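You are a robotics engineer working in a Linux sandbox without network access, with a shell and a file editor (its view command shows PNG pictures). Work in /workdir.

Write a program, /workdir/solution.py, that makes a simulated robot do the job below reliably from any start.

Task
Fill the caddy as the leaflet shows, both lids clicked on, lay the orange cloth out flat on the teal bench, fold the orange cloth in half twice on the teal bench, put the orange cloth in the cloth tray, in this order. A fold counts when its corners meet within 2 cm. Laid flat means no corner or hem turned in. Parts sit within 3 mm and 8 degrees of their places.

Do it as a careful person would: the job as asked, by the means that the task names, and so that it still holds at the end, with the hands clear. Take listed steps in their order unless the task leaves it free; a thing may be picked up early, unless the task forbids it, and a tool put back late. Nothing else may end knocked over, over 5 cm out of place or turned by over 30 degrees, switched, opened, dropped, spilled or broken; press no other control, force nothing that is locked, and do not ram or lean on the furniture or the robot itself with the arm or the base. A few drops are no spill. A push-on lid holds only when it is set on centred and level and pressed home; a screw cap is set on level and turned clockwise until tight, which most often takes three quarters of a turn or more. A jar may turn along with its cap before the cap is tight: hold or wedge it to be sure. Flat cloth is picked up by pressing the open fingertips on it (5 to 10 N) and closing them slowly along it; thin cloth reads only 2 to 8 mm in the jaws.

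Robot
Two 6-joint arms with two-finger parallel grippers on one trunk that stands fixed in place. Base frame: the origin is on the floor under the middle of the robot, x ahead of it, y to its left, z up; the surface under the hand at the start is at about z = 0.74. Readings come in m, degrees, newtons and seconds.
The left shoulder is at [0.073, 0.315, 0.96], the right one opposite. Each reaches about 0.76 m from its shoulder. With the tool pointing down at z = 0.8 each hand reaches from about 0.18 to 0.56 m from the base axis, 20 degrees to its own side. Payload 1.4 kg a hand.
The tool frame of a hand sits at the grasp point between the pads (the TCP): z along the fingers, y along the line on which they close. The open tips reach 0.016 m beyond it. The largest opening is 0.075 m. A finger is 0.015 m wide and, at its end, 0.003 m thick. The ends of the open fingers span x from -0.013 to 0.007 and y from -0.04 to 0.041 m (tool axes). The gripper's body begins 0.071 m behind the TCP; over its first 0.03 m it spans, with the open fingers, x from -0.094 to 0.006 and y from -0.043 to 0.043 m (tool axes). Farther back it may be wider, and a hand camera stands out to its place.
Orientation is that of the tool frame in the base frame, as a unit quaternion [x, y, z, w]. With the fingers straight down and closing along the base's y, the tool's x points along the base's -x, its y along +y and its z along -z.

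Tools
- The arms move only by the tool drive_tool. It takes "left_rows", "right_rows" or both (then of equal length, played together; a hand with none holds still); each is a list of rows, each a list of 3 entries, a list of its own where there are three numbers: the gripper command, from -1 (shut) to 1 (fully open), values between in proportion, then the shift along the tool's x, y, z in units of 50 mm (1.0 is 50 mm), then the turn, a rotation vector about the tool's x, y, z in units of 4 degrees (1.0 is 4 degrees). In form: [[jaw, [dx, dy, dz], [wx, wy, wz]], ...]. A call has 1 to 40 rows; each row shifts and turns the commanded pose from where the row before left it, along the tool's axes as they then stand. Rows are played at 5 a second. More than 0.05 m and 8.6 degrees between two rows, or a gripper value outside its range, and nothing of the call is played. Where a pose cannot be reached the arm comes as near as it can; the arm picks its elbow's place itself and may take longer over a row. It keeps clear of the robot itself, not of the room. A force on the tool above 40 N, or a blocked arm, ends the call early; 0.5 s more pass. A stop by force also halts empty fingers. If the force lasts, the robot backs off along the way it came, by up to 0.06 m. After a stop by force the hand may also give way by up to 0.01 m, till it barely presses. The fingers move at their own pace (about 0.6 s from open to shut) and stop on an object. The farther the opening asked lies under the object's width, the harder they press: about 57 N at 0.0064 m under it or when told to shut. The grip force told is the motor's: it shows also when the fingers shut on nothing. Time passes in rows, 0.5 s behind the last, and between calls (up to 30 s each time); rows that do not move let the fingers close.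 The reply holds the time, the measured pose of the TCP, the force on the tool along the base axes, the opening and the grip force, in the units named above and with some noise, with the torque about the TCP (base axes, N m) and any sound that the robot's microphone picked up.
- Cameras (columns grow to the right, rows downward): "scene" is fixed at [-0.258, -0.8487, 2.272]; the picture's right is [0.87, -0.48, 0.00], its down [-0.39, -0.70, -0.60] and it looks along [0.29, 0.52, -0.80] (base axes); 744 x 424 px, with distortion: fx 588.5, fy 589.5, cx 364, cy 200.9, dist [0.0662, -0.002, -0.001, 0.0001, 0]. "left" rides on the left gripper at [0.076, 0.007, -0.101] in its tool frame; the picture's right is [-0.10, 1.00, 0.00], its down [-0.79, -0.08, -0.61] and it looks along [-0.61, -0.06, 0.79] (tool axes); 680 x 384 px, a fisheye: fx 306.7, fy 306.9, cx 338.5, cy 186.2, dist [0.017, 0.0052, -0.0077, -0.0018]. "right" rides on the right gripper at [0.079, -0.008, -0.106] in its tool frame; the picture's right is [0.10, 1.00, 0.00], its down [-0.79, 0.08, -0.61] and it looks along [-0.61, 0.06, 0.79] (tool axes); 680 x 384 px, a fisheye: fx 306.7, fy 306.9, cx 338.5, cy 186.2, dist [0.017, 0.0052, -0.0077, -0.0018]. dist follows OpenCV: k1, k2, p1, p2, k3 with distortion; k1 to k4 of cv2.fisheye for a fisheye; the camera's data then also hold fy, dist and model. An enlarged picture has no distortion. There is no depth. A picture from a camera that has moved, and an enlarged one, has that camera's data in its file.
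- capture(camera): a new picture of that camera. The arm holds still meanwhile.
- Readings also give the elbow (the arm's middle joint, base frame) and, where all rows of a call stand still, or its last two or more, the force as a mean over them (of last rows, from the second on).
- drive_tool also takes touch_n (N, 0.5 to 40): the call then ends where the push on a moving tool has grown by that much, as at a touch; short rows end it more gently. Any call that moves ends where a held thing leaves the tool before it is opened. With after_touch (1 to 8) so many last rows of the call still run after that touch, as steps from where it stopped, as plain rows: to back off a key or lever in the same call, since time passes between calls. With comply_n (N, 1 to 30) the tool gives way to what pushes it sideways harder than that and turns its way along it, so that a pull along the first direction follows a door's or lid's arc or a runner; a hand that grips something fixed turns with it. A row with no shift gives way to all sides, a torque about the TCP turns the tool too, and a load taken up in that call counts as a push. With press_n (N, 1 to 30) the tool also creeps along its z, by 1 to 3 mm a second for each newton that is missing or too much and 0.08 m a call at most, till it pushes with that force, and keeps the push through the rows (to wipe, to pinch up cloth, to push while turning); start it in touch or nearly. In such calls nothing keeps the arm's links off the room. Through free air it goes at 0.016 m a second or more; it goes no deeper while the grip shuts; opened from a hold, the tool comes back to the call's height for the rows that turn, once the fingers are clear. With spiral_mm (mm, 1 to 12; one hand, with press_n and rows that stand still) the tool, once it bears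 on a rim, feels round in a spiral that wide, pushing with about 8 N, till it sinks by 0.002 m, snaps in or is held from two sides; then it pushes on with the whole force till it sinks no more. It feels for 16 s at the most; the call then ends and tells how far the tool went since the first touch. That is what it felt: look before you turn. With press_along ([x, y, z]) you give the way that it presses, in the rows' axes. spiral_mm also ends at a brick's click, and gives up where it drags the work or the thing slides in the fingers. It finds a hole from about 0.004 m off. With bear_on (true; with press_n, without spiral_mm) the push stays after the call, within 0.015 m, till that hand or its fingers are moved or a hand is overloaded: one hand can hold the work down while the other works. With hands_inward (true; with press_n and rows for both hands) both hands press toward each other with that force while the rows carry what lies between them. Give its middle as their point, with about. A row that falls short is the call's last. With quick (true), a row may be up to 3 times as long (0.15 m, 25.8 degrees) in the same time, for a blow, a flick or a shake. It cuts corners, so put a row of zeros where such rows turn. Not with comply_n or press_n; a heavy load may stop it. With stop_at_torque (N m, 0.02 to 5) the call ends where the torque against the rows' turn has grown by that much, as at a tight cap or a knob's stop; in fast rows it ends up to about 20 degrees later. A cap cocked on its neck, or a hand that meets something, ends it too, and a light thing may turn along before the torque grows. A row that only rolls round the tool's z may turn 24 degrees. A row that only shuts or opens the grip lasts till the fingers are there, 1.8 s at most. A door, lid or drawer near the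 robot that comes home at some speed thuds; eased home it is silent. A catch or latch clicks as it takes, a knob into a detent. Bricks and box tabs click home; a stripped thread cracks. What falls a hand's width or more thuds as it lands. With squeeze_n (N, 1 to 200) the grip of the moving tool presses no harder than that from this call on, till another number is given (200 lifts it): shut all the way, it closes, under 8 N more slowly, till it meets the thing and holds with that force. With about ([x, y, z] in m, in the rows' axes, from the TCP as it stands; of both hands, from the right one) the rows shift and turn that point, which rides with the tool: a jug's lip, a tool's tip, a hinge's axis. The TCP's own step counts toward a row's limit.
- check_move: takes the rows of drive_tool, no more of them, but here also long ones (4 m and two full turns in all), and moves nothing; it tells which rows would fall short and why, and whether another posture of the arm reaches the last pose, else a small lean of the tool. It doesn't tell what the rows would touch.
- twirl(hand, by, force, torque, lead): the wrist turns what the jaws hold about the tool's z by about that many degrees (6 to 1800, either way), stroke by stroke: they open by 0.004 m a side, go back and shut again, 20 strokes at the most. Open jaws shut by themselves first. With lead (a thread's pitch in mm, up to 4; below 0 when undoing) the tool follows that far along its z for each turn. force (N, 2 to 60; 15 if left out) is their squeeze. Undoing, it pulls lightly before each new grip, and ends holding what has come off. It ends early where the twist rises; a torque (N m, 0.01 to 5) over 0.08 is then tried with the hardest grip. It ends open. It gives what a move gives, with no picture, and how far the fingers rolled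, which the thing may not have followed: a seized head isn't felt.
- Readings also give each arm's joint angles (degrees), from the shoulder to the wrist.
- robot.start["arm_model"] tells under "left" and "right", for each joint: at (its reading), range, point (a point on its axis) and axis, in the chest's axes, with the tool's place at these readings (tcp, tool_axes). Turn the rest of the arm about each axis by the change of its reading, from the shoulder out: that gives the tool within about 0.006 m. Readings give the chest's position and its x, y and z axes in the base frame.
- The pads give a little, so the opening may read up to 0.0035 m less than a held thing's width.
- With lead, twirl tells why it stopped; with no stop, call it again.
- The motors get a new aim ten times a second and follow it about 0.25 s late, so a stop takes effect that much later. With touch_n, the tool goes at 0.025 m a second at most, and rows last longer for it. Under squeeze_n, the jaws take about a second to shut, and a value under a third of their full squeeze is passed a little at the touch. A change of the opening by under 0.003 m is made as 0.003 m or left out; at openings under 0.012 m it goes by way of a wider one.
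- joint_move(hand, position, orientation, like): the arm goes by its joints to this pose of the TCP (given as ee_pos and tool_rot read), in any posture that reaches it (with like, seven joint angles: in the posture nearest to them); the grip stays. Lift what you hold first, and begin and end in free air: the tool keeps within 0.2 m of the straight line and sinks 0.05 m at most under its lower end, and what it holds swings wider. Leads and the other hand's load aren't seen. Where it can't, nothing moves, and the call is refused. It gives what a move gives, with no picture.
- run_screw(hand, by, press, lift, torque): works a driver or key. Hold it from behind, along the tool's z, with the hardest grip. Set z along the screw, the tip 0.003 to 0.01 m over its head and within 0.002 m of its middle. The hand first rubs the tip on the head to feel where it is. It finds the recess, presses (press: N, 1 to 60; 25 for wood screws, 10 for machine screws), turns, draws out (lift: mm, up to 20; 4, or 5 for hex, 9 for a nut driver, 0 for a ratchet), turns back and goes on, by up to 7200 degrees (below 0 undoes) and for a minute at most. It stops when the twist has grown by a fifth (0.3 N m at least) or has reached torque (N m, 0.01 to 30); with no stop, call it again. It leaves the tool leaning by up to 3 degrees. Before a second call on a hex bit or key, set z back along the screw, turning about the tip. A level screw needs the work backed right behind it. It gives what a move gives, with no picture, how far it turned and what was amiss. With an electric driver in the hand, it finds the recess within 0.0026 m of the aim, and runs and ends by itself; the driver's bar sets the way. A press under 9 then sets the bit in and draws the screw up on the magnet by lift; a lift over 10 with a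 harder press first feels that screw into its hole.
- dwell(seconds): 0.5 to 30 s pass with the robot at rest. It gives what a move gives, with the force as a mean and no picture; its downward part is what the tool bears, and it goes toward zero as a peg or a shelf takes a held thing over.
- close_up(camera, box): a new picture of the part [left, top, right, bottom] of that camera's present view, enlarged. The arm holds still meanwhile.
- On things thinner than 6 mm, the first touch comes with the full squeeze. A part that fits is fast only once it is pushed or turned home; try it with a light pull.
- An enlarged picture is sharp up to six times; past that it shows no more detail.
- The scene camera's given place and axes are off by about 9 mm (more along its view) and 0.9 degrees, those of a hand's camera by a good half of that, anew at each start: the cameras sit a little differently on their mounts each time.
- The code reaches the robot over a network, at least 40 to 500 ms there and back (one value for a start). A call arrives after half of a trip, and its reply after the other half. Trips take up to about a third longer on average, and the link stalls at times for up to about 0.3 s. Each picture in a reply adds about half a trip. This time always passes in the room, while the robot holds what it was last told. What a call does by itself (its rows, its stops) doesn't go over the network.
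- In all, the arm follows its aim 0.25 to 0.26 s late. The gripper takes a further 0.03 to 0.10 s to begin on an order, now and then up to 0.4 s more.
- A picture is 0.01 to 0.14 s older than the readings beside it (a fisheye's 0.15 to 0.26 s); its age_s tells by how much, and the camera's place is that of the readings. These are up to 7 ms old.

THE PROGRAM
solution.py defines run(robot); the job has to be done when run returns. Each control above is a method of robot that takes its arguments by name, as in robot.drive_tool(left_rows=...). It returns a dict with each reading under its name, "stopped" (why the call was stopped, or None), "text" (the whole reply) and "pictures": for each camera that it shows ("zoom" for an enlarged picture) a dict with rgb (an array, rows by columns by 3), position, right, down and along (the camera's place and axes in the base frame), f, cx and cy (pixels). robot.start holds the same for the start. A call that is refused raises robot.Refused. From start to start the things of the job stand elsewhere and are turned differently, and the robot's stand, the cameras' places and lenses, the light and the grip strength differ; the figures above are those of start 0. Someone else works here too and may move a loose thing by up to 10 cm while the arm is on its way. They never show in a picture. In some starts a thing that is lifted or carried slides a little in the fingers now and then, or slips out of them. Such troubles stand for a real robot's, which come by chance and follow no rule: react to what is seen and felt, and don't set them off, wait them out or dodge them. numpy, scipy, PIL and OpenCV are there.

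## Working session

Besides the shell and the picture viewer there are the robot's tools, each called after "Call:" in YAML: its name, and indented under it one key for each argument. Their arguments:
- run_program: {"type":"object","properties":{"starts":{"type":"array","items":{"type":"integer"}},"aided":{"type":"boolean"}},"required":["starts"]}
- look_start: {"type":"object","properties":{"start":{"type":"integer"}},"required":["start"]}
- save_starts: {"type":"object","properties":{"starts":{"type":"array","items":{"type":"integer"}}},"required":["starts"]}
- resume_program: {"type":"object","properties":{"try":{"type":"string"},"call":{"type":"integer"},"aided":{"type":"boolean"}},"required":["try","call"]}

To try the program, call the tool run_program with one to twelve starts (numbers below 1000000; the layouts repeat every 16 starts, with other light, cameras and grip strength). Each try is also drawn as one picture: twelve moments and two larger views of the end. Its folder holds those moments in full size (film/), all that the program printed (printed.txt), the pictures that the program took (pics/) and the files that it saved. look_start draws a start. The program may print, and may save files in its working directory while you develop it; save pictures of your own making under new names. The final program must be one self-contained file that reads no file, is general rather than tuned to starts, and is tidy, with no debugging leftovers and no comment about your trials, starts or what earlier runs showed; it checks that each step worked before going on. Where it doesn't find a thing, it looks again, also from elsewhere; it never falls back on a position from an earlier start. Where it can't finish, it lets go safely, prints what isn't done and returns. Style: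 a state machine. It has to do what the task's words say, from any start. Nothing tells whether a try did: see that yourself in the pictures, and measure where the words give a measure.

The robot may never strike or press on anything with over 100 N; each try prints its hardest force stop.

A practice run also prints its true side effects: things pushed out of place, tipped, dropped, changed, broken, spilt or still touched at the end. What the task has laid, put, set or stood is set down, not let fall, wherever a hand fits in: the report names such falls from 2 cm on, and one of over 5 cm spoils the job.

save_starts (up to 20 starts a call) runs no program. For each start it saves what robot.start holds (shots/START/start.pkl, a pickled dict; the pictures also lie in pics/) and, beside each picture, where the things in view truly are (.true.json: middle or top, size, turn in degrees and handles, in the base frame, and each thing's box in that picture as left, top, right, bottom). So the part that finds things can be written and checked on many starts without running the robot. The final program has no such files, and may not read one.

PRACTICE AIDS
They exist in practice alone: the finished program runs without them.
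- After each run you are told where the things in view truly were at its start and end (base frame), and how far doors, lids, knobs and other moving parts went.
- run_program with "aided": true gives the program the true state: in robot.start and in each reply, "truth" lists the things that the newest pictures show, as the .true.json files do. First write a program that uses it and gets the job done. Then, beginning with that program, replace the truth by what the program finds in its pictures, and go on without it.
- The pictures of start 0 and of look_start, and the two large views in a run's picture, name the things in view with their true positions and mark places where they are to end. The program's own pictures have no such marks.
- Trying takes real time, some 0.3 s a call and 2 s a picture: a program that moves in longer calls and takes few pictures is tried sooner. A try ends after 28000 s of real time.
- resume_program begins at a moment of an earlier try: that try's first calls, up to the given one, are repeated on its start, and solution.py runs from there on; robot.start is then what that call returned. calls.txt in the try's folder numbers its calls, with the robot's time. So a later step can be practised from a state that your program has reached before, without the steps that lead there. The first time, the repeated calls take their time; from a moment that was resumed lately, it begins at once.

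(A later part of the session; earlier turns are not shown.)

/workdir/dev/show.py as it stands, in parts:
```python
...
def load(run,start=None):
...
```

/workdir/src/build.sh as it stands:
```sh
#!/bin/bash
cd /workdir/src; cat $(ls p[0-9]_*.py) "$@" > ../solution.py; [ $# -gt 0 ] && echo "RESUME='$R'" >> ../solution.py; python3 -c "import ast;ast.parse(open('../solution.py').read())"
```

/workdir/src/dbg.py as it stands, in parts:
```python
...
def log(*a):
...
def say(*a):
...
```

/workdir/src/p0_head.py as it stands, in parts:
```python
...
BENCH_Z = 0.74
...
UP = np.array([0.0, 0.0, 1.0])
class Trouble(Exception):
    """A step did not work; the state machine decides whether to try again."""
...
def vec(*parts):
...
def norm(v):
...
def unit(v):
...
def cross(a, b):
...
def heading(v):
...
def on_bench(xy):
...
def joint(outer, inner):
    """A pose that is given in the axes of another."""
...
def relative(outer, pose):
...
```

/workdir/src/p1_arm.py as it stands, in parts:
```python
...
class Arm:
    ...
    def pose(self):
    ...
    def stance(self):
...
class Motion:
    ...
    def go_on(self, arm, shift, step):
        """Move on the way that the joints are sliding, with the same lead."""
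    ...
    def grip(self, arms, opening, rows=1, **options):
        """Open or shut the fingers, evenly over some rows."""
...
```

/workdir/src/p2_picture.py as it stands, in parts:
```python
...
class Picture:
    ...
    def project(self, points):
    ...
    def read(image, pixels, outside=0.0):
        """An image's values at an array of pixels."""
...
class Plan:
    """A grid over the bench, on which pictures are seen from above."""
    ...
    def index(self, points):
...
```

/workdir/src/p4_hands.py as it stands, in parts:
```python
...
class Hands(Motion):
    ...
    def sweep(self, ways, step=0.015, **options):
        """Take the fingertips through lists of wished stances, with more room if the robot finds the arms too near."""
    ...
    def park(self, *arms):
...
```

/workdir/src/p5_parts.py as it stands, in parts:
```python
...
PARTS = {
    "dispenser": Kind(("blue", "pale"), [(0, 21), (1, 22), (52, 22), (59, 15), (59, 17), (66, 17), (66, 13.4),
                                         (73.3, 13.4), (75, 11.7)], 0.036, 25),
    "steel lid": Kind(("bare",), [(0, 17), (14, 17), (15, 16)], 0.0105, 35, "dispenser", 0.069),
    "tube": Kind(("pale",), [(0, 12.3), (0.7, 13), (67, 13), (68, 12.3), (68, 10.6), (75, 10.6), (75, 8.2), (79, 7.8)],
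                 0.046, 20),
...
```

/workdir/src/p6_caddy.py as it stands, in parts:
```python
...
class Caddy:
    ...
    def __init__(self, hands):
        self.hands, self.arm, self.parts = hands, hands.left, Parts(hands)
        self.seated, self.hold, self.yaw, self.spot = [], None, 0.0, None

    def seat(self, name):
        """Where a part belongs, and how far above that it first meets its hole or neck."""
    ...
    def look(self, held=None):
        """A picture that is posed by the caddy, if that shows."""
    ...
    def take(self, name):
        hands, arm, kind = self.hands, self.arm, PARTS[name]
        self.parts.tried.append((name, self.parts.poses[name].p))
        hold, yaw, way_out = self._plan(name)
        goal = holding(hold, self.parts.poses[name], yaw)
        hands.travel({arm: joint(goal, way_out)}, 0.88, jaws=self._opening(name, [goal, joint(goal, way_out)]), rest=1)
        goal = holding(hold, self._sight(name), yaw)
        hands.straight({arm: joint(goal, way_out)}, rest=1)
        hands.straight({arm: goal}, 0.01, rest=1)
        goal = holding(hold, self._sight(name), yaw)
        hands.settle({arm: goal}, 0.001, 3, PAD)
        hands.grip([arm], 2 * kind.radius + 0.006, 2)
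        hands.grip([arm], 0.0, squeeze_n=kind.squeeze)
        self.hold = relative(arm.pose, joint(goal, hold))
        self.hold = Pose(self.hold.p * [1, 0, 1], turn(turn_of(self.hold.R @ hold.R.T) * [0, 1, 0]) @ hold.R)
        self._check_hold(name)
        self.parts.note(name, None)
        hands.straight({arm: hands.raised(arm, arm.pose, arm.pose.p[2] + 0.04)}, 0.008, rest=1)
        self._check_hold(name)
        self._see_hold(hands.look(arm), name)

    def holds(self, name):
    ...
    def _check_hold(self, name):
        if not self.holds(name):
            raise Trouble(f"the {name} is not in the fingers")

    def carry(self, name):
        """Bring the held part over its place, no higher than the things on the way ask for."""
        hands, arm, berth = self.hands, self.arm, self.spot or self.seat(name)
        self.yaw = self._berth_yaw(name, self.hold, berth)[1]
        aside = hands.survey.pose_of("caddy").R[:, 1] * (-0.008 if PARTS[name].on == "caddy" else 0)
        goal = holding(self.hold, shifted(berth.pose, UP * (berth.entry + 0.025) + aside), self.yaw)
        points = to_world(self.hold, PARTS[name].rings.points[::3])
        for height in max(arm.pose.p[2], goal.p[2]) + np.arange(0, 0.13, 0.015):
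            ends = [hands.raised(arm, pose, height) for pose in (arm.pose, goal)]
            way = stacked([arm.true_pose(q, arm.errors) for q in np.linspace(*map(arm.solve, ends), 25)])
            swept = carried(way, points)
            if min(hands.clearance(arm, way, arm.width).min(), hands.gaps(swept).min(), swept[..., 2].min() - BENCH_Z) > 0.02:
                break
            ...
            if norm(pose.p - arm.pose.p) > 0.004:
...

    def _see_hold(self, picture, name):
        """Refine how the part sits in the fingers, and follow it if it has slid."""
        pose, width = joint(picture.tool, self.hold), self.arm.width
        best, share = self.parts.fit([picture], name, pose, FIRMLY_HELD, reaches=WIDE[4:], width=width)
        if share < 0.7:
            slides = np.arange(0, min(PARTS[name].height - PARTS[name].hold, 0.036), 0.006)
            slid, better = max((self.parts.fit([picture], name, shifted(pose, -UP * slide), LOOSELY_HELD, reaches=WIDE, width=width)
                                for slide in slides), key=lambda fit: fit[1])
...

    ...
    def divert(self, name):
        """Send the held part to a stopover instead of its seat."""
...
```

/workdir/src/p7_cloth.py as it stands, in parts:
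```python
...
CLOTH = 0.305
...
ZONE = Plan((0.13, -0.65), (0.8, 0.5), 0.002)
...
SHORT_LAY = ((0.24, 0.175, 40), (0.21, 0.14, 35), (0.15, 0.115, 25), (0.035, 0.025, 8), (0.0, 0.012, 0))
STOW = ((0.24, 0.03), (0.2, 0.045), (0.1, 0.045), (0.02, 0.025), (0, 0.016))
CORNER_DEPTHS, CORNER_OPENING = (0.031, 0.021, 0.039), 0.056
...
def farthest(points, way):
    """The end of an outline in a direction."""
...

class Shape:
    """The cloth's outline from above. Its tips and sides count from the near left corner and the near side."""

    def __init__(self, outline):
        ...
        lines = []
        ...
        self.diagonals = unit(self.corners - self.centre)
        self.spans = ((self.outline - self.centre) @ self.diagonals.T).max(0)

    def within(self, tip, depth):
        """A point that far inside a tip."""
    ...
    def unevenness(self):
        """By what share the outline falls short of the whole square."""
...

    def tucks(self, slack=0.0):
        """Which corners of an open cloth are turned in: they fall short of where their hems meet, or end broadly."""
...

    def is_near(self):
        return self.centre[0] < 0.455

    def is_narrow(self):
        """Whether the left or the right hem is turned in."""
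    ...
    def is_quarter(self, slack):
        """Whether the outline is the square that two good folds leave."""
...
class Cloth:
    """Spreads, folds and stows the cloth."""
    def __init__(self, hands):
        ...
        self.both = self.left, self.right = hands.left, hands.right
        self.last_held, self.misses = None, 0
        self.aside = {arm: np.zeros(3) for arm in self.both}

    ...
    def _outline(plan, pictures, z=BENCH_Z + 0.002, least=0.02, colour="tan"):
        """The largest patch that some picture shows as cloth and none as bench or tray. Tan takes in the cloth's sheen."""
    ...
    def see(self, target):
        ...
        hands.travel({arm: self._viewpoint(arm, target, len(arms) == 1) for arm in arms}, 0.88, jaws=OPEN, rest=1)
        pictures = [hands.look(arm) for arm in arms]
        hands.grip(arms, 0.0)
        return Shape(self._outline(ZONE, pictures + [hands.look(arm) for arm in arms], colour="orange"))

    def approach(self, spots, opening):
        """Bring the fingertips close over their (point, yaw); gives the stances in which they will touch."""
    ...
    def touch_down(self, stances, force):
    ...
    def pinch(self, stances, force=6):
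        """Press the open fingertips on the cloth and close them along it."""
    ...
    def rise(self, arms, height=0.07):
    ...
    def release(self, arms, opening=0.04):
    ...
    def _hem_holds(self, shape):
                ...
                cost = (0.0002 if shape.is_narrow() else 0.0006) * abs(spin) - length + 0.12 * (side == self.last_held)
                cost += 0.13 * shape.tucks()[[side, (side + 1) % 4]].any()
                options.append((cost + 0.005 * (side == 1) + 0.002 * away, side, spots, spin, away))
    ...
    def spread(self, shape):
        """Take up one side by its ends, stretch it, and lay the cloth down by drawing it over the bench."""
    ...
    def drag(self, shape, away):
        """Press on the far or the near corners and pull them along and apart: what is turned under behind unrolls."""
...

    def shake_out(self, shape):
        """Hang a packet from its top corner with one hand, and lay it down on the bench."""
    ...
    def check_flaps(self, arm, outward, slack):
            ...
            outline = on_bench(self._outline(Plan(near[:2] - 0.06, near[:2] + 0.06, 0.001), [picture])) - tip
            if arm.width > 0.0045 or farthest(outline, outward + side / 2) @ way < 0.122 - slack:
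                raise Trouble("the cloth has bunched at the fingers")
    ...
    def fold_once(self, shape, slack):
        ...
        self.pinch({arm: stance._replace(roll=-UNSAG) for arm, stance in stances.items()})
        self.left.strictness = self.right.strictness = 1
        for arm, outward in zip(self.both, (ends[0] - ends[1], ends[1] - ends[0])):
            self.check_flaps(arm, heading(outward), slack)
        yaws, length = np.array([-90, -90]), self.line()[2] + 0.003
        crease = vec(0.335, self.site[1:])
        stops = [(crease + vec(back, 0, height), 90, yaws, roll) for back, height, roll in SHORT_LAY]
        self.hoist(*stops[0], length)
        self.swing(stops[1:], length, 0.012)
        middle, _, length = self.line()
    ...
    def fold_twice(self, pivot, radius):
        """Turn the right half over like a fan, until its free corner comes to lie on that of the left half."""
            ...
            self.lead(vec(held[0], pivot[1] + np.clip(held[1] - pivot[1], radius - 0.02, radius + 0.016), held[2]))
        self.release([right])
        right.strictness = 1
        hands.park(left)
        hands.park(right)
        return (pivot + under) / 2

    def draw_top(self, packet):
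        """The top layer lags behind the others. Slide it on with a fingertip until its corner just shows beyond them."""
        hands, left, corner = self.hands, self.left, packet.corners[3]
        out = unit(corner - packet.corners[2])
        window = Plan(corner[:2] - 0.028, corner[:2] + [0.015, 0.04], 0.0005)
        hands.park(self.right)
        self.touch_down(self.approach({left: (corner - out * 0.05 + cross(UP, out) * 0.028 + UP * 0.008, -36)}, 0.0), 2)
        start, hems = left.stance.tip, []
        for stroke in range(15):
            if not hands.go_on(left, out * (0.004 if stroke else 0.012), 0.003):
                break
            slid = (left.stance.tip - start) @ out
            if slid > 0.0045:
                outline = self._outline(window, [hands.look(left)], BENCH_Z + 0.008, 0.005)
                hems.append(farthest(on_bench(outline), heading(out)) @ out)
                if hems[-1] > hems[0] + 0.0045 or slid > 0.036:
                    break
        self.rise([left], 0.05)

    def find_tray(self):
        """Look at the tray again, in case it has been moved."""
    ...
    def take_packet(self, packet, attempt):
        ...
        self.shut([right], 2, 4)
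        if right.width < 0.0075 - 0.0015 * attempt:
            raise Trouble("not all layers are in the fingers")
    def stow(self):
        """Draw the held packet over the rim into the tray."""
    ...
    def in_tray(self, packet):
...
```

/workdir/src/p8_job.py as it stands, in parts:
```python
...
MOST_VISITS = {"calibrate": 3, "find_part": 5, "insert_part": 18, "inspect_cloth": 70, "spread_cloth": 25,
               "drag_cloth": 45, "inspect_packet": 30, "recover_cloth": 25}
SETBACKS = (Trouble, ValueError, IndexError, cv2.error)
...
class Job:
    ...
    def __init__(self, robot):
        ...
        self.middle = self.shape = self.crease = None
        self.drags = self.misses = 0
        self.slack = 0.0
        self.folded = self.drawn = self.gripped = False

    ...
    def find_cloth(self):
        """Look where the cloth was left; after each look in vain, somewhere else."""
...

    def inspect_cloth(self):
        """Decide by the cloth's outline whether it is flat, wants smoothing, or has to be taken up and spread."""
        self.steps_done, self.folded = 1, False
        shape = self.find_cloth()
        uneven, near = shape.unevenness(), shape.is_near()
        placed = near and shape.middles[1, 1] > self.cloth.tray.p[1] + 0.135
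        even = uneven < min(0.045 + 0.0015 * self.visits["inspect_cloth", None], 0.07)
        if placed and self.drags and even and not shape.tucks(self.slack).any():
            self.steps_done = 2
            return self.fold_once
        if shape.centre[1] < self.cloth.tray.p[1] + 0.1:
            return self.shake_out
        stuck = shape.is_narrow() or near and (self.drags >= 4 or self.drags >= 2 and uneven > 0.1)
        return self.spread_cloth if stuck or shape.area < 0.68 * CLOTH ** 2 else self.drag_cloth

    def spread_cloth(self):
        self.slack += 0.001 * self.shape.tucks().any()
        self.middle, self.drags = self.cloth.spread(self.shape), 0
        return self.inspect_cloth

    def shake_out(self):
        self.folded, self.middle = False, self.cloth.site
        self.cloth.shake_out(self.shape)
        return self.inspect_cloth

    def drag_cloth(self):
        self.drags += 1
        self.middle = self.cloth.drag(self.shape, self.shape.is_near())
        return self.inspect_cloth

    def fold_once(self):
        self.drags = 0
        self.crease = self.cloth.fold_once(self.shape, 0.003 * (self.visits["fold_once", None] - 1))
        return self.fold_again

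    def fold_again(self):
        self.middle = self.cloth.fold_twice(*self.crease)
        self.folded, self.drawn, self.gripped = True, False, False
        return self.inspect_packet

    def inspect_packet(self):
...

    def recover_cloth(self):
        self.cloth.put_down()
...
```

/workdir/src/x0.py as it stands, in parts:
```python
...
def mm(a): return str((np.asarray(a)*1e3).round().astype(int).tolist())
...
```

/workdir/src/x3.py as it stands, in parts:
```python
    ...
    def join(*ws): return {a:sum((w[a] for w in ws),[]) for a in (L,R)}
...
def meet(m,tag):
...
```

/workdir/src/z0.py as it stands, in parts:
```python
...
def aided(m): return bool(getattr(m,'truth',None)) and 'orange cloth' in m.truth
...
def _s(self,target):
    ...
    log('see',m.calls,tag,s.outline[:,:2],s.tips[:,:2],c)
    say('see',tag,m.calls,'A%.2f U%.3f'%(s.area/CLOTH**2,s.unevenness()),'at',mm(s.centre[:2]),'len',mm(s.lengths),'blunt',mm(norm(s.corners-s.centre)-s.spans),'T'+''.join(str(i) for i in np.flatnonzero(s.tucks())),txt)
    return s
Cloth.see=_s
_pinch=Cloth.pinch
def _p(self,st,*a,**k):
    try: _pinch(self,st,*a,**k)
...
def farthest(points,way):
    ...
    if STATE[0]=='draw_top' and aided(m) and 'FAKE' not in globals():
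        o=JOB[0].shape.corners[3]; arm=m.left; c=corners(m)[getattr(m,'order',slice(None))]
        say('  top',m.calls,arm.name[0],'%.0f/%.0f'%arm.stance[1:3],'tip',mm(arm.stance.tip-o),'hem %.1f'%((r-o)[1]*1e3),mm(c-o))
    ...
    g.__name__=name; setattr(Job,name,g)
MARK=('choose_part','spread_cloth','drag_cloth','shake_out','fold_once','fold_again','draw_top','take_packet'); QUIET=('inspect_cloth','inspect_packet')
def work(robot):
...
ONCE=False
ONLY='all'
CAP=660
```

```bash
cd /workdir/src; cp p7_cloth.py old7_107.txt; cp p8_job.py old8_107.txt; cp p6_caddy.py old6_107.txt; python3 - <<'E'
def sub(f,*pairs):
    s=open(f).read()
    for a,b in pairs:
        assert s.count(a)==1,(f,a,s.count(a))
        s=s.replace(a,b)
    open(f,'w').write(s)
s=open('p7_cloth.py').read()
old=s[s.index('    def tucks(self, slack=0.0):'):s.index('    def is_near(self):')]
olddraw=s[s.index('    def draw_top(self, packet):'):s.index('    def find_tray(self):')]
sub('p7_cloth.py',
(old,''),
('''        self.spans = ((self.outline - self.centre) @ self.diagonals.T).max(0)
''','''        self.spans = ((self.outline - self.centre) @ self.diagonals.T).max(0)
        self.tucks = []
'''),
('''class Shape:
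''','''def keenness(outline, tip):
    """The sharpest angle that an outline makes near a tip, in degrees."""
    outline, cosines = gaussian_filter1d(outline, 1.5, axis=0, mode="wrap"), [-1]
    for i in np.flatnonzero(norm(outline - tip) < 0.022):
        rays = np.roll(outline, -i, 0) - outline[i]
        first, last = unit(rays[norm(rays) > 0.011][[0, -1]])
        cosines.append(first @ last)
    return np.degrees(np.arccos(max(cosines)))


class Shape:
'''),
('''STOW = (''','''CORNER_LAY = ((0.0, 0.055), (0.01, 0.04), (0.032, 0.02), (0.045, 0.012))
STOW = ('''),
('''        self.last_held, self.misses = None, 0
        self.aside''','''        self.last_held, self.misses, self.views = None, 0, {}
        self.corner_arms = self.left, self.right, self.right, self.left
        self.aside'''),
('''        pictures = [hands.look(arm) for arm in arms]
        hands.grip(arms, 0.0)
        return Shape(self._outline(ZONE, pictures + [hands.look(arm) for arm in arms], colour="orange"))
''','''        self.views = {arm: hands.look(arm) for arm in arms}
        hands.grip(arms, 0.0)
        return Shape(self._outline(ZONE, [*self.views.values(), *map(hands.look, arms)], colour="orange"))

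    def find_tucks(self, shape, slack):
        """Note the corners just seen that are turned in: they are blunt in a close-up, or fall short of where their hems meet."""
        shortfalls = norm(shape.corners - shape.centre) - shape.spans
        for i, (tip, arm) in enumerate(zip(shape.tips, self.corner_arms)):
            view, half = self.views[arm], np.array([80, 45])
            middle = np.clip(view.project(tip), half, view.size - half - 1)
            picture = self.hands.look(arm, vec(middle - half, middle + half))
            outline = on_bench(self._outline(Plan(tip[:2] - 0.04, tip[:2] + 0.04, 0.0006), [picture], least=0.01))
            if keenness(outline, tip) > 112 + 2 * slack or shortfalls[i] > 0.012 + 0.0007 * slack:
                shape.tucks.append(i)
'''),
('''cost += 0.13 * shape.tucks()[[side, (side + 1) % 4]].any()''','''cost += 0.13 * (side in shape.tucks or (side + 1) % 4 in shape.tucks)'''),
('''    def shake_out(self, shape):''','''    def lift_corners(self, shape):
        """Let turned-in corners hang so that they fall open, and lay them down trailing."""
        hands, corners = self.hands, {self.corner_arms[i]: i for i in shape.tucks}
        for arm in self.both:
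            if arm not in corners:
                hands.park(arm)
        self.pinch(self.approach({arm: (shape.corners[i] - shape.diagonals[i] * 0.06, -45 if i % 2 else 45)
                                  for arm, i in corners.items()}, 0.036))
        hands.sweep({arm: [arm.stance._replace(tip=on_bench(arm.stance.tip) + vec(inward if i < 2 else -inward, 0, height))
                           for inward, height in CORNER_LAY] for arm, i in corners.items()}, 0.008, rest=1)
        self.release(corners, 0.03)

    def shake_out(self, shape):'''),
('''@ way < 0.122 - slack''','''@ way < 0.124 - slack'''),
('''        self.release([right])
        right.strictness = 1
        hands.park(left)
        hands.park(right)
        return (pivot + under) / 2
''','''        right.strictness = 1
        return (pivot + under) / 2

    def leave_packet(self):
        self.release([self.right])
        self.hands.park(self.left)
        self.hands.park(self.right)
'''),
(olddraw,'''    def draw_top(self, packet):
        """The top layer lags behind the others. Slide it on with a fingertip until its corner just shows beyond them."""
        hands, corner, out = self.hands, packet.corners[3], unit(packet.corners[3] - packet.corners[2])
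        arm, other, top = (self.right, self.left, 0.012) if self.in_tray(packet) else (self.left, self.right, 0.008)
        window = Plan(corner[:2] - 0.028, corner[:2] + [0.015, 0.04], 0.0005)
        hands.park(other)
        self.touch_down(self.approach({arm: (corner - out * 0.05 + cross(UP, out) * 0.028 + UP * top, -36)}, 0.0), 2)
        start, hems = arm.stance.tip, []
        for stroke in range(15):
            outline = self._outline(window, [hands.look(arm)], BENCH_Z + top, 0.005)
            hems.append(farthest(on_bench(outline), heading(out)) @ out)
            if hems[-1] > hems[0] + 0.0045 or (arm.stance.tip - start) @ out > 0.036:
                break
            if not hands.go_on(arm, out * (0.004 if stroke else 0.012), 0.003):
                break
        self.rise([arm], 0.05)

'''),
('''right.width < 0.0075 - 0.0015 * attempt''','''right.width < (0.0058, 0.0037, 0.0037, 0.0)[min(attempt, 3)]'''),
)
s=open('p8_job.py').read()
old=s[s.index('    def inspect_cloth(self):'):s.index('    def recover_cloth(self):')]
sub('p8_job.py',(old,'''    def inspect_cloth(self):
        """Decide by the cloth's outline whether it is flat, wants smoothing, or has to be taken up and spread."""
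        self.steps_done, self.folded = 1, False
        shape, tray = self.find_cloth(), self.cloth.tray.p
        uneven, near = shape.unevenness(), shape.is_near()
        if shape.centre[1] < tray[1] + 0.1:
            return self.shake_out
        if shape.is_narrow() or shape.area < 0.68 * CLOTH ** 2 or near and self.drags >= 2 and uneven > 0.1:
            return self.spread_cloth
        if near and self.drags and shape.area > 0.93 * CLOTH ** 2:
            self.cloth.find_tucks(shape, self.visits["lift_corners", None])
            if shape.tucks:
                return self.lift_corners if self.lifts < 3 else self.spread_cloth
            if shape.middles[1, 1] > tray[1] + 0.135 and uneven < min(0.045 + 0.0015 * self.visits["inspect_cloth", None], 0.07):
                self.steps_done = 2
                return self.fold_once
        return self.spread_cloth if near and self.drags >= 4 else self.drag_cloth

    def spread_cloth(self):
        self.middle, self.drags, self.lifts = self.cloth.spread(self.shape), 0, 0
        return self.inspect_cloth

    def shake_out(self):
        self.cloth.shake_out(self.shape)
        self.folded, self.middle = False, self.cloth.site
        return self.inspect_cloth

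    def lift_corners(self):
        self.drags, self.lifts = 0, self.lifts + 1
        self.cloth.lift_corners(self.shape)
        self.find_cloth()
        return self.drag_cloth

    def drag_cloth(self):
        self.drags += 1
        self.middle = self.cloth.drag(self.shape, self.shape.is_near())
        return self.inspect_cloth

    def fold_once(self):
        self.drags = 0
        self.crease = self.cloth.fold_once(self.shape, 0.003 * (self.visits["fold_once", None] - 1))
        return self.fold_again

    def fold_again(self):
        self.middle = self.cloth.fold_twice(*self.crease)
        self.folded, self.drawn, self.gripped = True, False, False
        self.cloth.leave_packet()
        return self.inspect_packet

    def inspect_packet(self):
        """A packet that is out of square is opened and folded anew. Its crease is bunched once it has been gripped."""
        shape = self.find_cloth()
        self.middle, stowed = shape.centre, self.cloth.in_tray(shape)
        slack = 0.006 + 0.003 * self.visits["fold_again", None] + 0.012 * (not self.drawn) + 0.015 * self.gripped
        if not shape.is_quarter(slack):
            print("The cloth's corners do not meet.")
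            self.steps_done = 1
            return self.shake_out
        self.steps_done = 4 if stowed else 3
        return self.draw_top if not self.drawn else self.finish if stowed else self.take_packet

    def draw_top(self):
        self.drawn = True
        self.cloth.draw_top(self.shape)
        return self.inspect_packet

    def take_packet(self):
        self.gripped = True
        self.cloth.take_packet(self.shape, self.visits["take_packet", None] - 1)
        return self.stow_packet

    def stow_packet(self):
        self.middle = self.cloth.tray.p
        self.cloth.stow()
        self.drawn = False
        return self.inspect_packet

'''),
('''        self.drags = self.misses = 0
        self.slack = 0.0
''','''        self.drags = self.lifts = self.misses = 0
'''),
('''"drag_cloth": 45, ''','''"drag_cloth": 50, "lift_corners": 20, '''))
sub('p6_caddy.py',
('''        self.seated, self.hold, self.yaw, self.spot = [], None, 0.0, None
''','''        self.seated, self.hold, self.yaw, self.spot = [], None, 0.0, None
        self.girth = self.width = 0.0
'''),
('''        self.hold = relative(arm.pose, joint(goal, hold))
''','''        self.girth = self.width = arm.width
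        self.hold = relative(arm.pose, joint(goal, hold))
'''),
('''        self._check_hold(name)
        self._see_hold(hands.look(arm), name)

''','''        self._check_hold(name)

'''),
('''        if not self.holds(name):
            raise Trouble(f"the {name} is not in the fingers")
''','''        before, self.width = self.width, self.arm.width
        if not self.holds(name) or self.width < before - 0.004:
            raise Trouble(f"the {name} has slipped")
'''),
('''        """Bring the held part over its place, no higher than the things on the way ask for."""
        hands, arm, berth = self.hands, self.arm, self.spot or self.seat(name)
''','''        """Bring the held part over its place, no higher than need be. One that hangs by its neck goes to a stopover."""
        hands, arm, self.width = self.hands, self.arm, self.arm.width
        self._see_hold(hands.look(arm), name)
        if self.spot is None and self.width < self.girth - 0.004:
            self.divert(name)
        berth = self.spot or self.seat(name)
'''),
('''        pose, width = joint(picture.tool, self.hold), self.arm.width
''','''        pose, width = joint(picture.tool, self.hold), self.girth
'''),
('''        if share < 0.7:
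            slides = np.arange(0, min(PARTS[name].height - PARTS[name].hold, 0.036), 0.006)
''','''        if share < 0.7 or self.arm.width < width - 0.004:
            slides = np.arange(0, min(PARTS[name].height - PARTS[name].hold, 0.04), 0.006)
'''))
sub('z0.py',
(""",'T'+''.join(str(i) for i in np.flatnonzero(s.tucks()))""",""),
("""o=JOB[0].shape.corners[3]; arm=m.left;""","""o=JOB[0].shape.corners[3]; arm=min(m.own,key=lambda a:a.pose.p[2]);"""),
("""MARK=('choose_part',""","""MARK=('choose_part','lift_corners',"""),
("""_pinch=Cloth.pinch
""","""_keen=keenness; KEEN=[]
def keenness(o,t):
    k=_keen(o,t) if 'FAKE' not in globals() else FAKEKEEN.pop(0) if FAKEKEEN else 90; KEEN.append(k); log('keen',JOB[0].hands.calls,o[:,:2],t); return k
FAKEKEEN=eval(_os.environ.get('K','[]'))
_ft=Cloth.find_tucks
def _f(self,s,slack):
    m=self.hands; KEEN.clear()
    try: _ft(self,s,slack)
    finally:
        txt=''
        if aided(m):
            c=corners(m); c=c[[int(np.argmin(norm((c-k)[:,:2]))) for k in s.corners]]; c=c-vec(np.median((c-s.corners)[:,:2],0),0); txt='in %s z %s'%(mm(((s.corners-c)*s.diagonals).sum(1)),mm(c[:,2]-BENCH_Z))
        say('  tucks',m.calls,s.tucks,'keen',[int(k) for k in KEEN],'blunt',mm(norm(s.corners-s.centre)-s.spans),txt)
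Cloth.find_tucks=_f
_pinch=Cloth.pinch
"""),
("ONLY='all'\nCAP=660","ONLY='cloth'\nCAP=290"))
E
grep -n "gaussian_filter1d" p0_head.py; R= ./build.sh dbg.py x0.py z0.py; cd ../dev; cat dry.sh; K='[130,90,130,90,90,90,90,130,90,130,90,90]' S='[(.09,.11,10),(.152,.152),(.152,.152),(.152,.152)]+[(.152,.152)]*9+[(.076,.076)]*20' XY=.54,0 G="TROU|EXC|calls|done|drop|shut|check|tucks|pinch" W=130 bash dry.sh 0 | tr '|' '\n'
```

```text
10:from scipy.ndimage import gaussian_filter1d
for k in "$@"; do b=$((k%16)); n=$(ls ../runs/018_start$b/ck* | grep -o 'ck[0-9]*' | tr -d ck); echo "== $k"; K=$k python3 fake.py 018_start$b $n v | grep -E "${G:-EXC|calls|UNRE|pinch}" | cut -c1-${W:-60} | awk '{printf "%s | ", $0} END {print ""}'; done
== 0
calls 270 t 570 
 checkpoint 30 choose_part t=66 
 checkpoint 38 spread_cloth t=6 
   drop 52 l -62/-0/-0 w2.0 [293, 37, 765] r 16/0/0 w2.0 [293, -226, 765] 
 checkpoint 61 drag_cloth t=58 
 checkpoint 75 drag_cloth t=82 
   tucks 93 [] keen [90, 90, 90, 90] blunt [0, 0, 0, 0] in [95, 107, 134, 161] z [3, 1, 1, 1] 
 checkpoint 93 fold_once t=103 
   drop 102 l -90/-0/-0 w2.0 [335, 50, 752] 
 checkpoint 104 fold_again t=135 
   drop 115 r 82/0/-35 w2.0 [337, 53, 764] 
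 checkpoint 126 shake_out t=194 
 checkpoint 148 drag_cloth t=245 
 checkpoint 162 drag_cloth t=270 
   tucks 180 [] keen [90, 90, 90, 90] blunt [0, 0, 0, 0] in [95, 107, 134, 161] z [3, 1, 1, 1] 
 checkpoint 180 fold_once t=291 
   drop 189 l -90/-0/-0 w2.0 [335, 48, 752] 
 checkpoint 191 fold_again t=323 
   drop 202 r 82/0/-35 w2.0 [336, 53, 764] 
 checkpoint 213 shake_out t=382 
 checkpoint 235 drag_cloth t=433 
 checkpoint 249 drag_cloth t=458 
   tucks 267 [] keen [90, 90, 90, 90] blunt [0, 0, 0, 0] in [95, 107, 134, 161] z [3, 1, 1, 1] 
 checkpoint 267 fold_once t=479 
   drop 276 l -90/-0/-0 w2.0 [335, 48, 752] 
 checkpoint 278 fold_again t=511 
   drop 289 r 82/0/-35 w2.0 [336, 53, 764] 
 
```

```bash
cd /workdir/dev; cat > wd.py <<'E'
import sys,pickle
LOG=pickle.load(open(sys.argv[1]+'/log.pkl','rb')); out=[]; cur=None
for e in LOG:
    if e[0]=='call' and 'left_width' in e[4]:
        sq=e[3].get('squeeze_n')
        if sq and sq<100: cur=[round(e[4]['left_width']*1e3,1)]; out.append(cur)
        elif sq: cur=None
        elif cur is not None: cur.append(round(e[4]['left_width']*1e3,1))
print(sys.argv[1][-12:],[(c[0],min(c)) for c in out])
E
ls -d ../runs/107_* | xargs -P2 -n1 python3 wd.py
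```

```text
107_start144 [(43.1, 43.1), (32.9, 32.9), (25.1, 25.1), (26.0, 26.0), (28.8, 28.8), (34.4, 34.4)]
107_start145 [(43.0, 43.0), (32.7, 32.7), (25.1, 25.1), (26.2, 26.2), (29.0, 29.0), (35.0, 34.0)]
107_start147 [(42.9, 42.9), (32.7, 32.7), (25.1, 25.1), (26.2, 26.2), (28.9, 28.9), (34.6, 34.2)]
107_start149 [(43.0, 43.0), (32.5, 32.5), (25.0, 25.0), (26.0, 26.0), (28.8, 28.8), (34.8, 34.3)]
107_start150 [(43.0, 43.0), (33.0, 33.0), (25.0, 25.0), (26.0, 26.0), (28.8, 28.8), (35.2, 34.3)]
107_start151 [(43.3, 43.3), (32.8, 32.8), (25.4, 25.0), (26.1, 26.1), (28.9, 28.9), (34.3, 34.3)]
107_start153 [(43.0, 43.0), (33.0, 33.0), (25.0, 25.0), (25.7, 25.7), (28.8, 28.8), (34.3, 34.3)]
107_start154 [(42.9, 42.9), (32.6, 32.6), (25.2, 25.2), (26.3, 26.3), (28.9, 28.9), (34.4, 34.4)]
107_start155 [(42.9, 20.7)]
107_start157 [(43.2, 42.9), (32.8, 32.8), (24.9, 24.9), (25.8, 25.8), (26.4, 26.4), (28.7, 28.7), (34.5, 34.2)]
107_start158 [(43.0, 43.0), (32.9, 32.5), (25.2, 25.2), (26.2, 26.2), (28.7, 28.7), (34.7, 34.3)]
107_start167 [(42.9, 42.9), (33.0, 33.0), (25.1, 25.1), (26.2, 26.0), (28.8, 28.8), (34.1, 34.1)]
```

```bash
cd /workdir/src; sed -i "s/_os.environ.get('K','\[\]')/_os.environ.get('KE','[]')/" z0.py; R= ./build.sh dbg.py x0.py z0.py; cd ../dev; for xy in .54,0 .54,.2 ; do (KE='[130,90,130,90,90,130,90,130]' S='[(.09,.11,10)]+[(.152,.152)]*9+[(.076,.076)]*20' XY=$xy G="TROU|EXC|calls|done|drop|shut|check|tucks|pinch|top" W=130 bash dry.sh 0 | tr '|' '\n' > /tmp/d$xy.txt &) ; done; sleep 1; while pgrep -f fake.py >/dev/null; do sleep 2; done; cat /tmp/d.54,0.txt | awk '!/ top /||!n++'; grep -E "TROU|EXC|calls|pinch" /tmp/d.54,.2.txt
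```

```text
== 0
The job is done. 
 calls 339 t 574 
 checkpoint 30 choose_part t=66 
 checkpoint 38 spread_cloth t=6 
   drop 52 l -62/-0/-0 w2.0 [293, 37, 765] r 16/0/0 w2.0 [293, -226, 765] 
 checkpoint 61 drag_cloth t=58 
 checkpoint 75 drag_cloth t=82 
   tucks 93 [0, 2] keen [130, 90, 130, 90] blunt [0, 0, 0, 0] in [95, 107, 134, 161] z [3, 1, 1, 1] 
 checkpoint 93 lift_corners t=103 
   drop 101 l 45/2/2 w2.0 [350, 25, 752] r 45/3/1 w2.0 [478, -204, 752] 
 checkpoint 110 drag_cloth t=138 
 checkpoint 124 drag_cloth t=162 
   tucks 142 [1, 3] keen [90, 130, 90, 130] blunt [0, 0, 0, 0] in [95, 107, 134, 161] z [3, 1, 1, 1] 
 checkpoint 142 lift_corners t=183 
   drop 150 r -45/1/-1 w2.0 [354, -208, 752] l -33/13/0 w2.0 [472, 23, 752] 
 checkpoint 159 drag_cloth t=219 
 checkpoint 173 drag_cloth t=243 
   tucks 191 [] keen [90, 90, 90, 90] blunt [0, 0, 0, 0] in [95, 107, 134, 161] z [3, 1, 1, 1] 
 checkpoint 191 fold_once t=264 
   drop 200 l -90/-0/-0 w2.0 [335, 48, 752] 
 checkpoint 202 fold_again t=296 
   drop 213 r 82/0/-35 w2.0 [337, 53, 764] 
 checkpoint 224 draw_top t=356 
 checkpoint 255 take_packet t=389 
   shut w2.0 -0/-0/16 
 TROUBLE take_packet 266 Trouble('not all layers are in the fingers') take_packet  
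 checkpoint 276 take_packet t=426 
   shut w2.0 -0/-0/16 
 TROUBLE take_packet 287 Trouble('not all layers are in the fingers') take_packet  
 checkpoint 297 take_packet t=463 
   shut w2.0 -0/-0/16 
 TROUBLE take_packet 308 Trouble('not all layers are in the fingers') take_packet  
 checkpoint 318 take_packet t=500 
   shut w2.0 -0/-0/16 
   drop 330 r -0/0/10 w2.0 [435, -462, 756] 
 checkpoint 337 draw_top t=540 
 
 calls 341 t 594 
 TROUBLE take_packet 270 Trouble('not all layers are in the fingers') take_packet  
 TROUBLE take_packet 291 Trouble('not all layers are in the fingers') take_packet  
 TROUBLE take_packet 312 Trouble('not all layers are in the fingers') take_packet  
```

```bash
tail -3 /workdir/solution.py; df -h /workdir | tail -1
```

```text
ONLY='cloth'
CAP=290
RESUME=''
/dev/vda        252G   20G   62G  24% /
```

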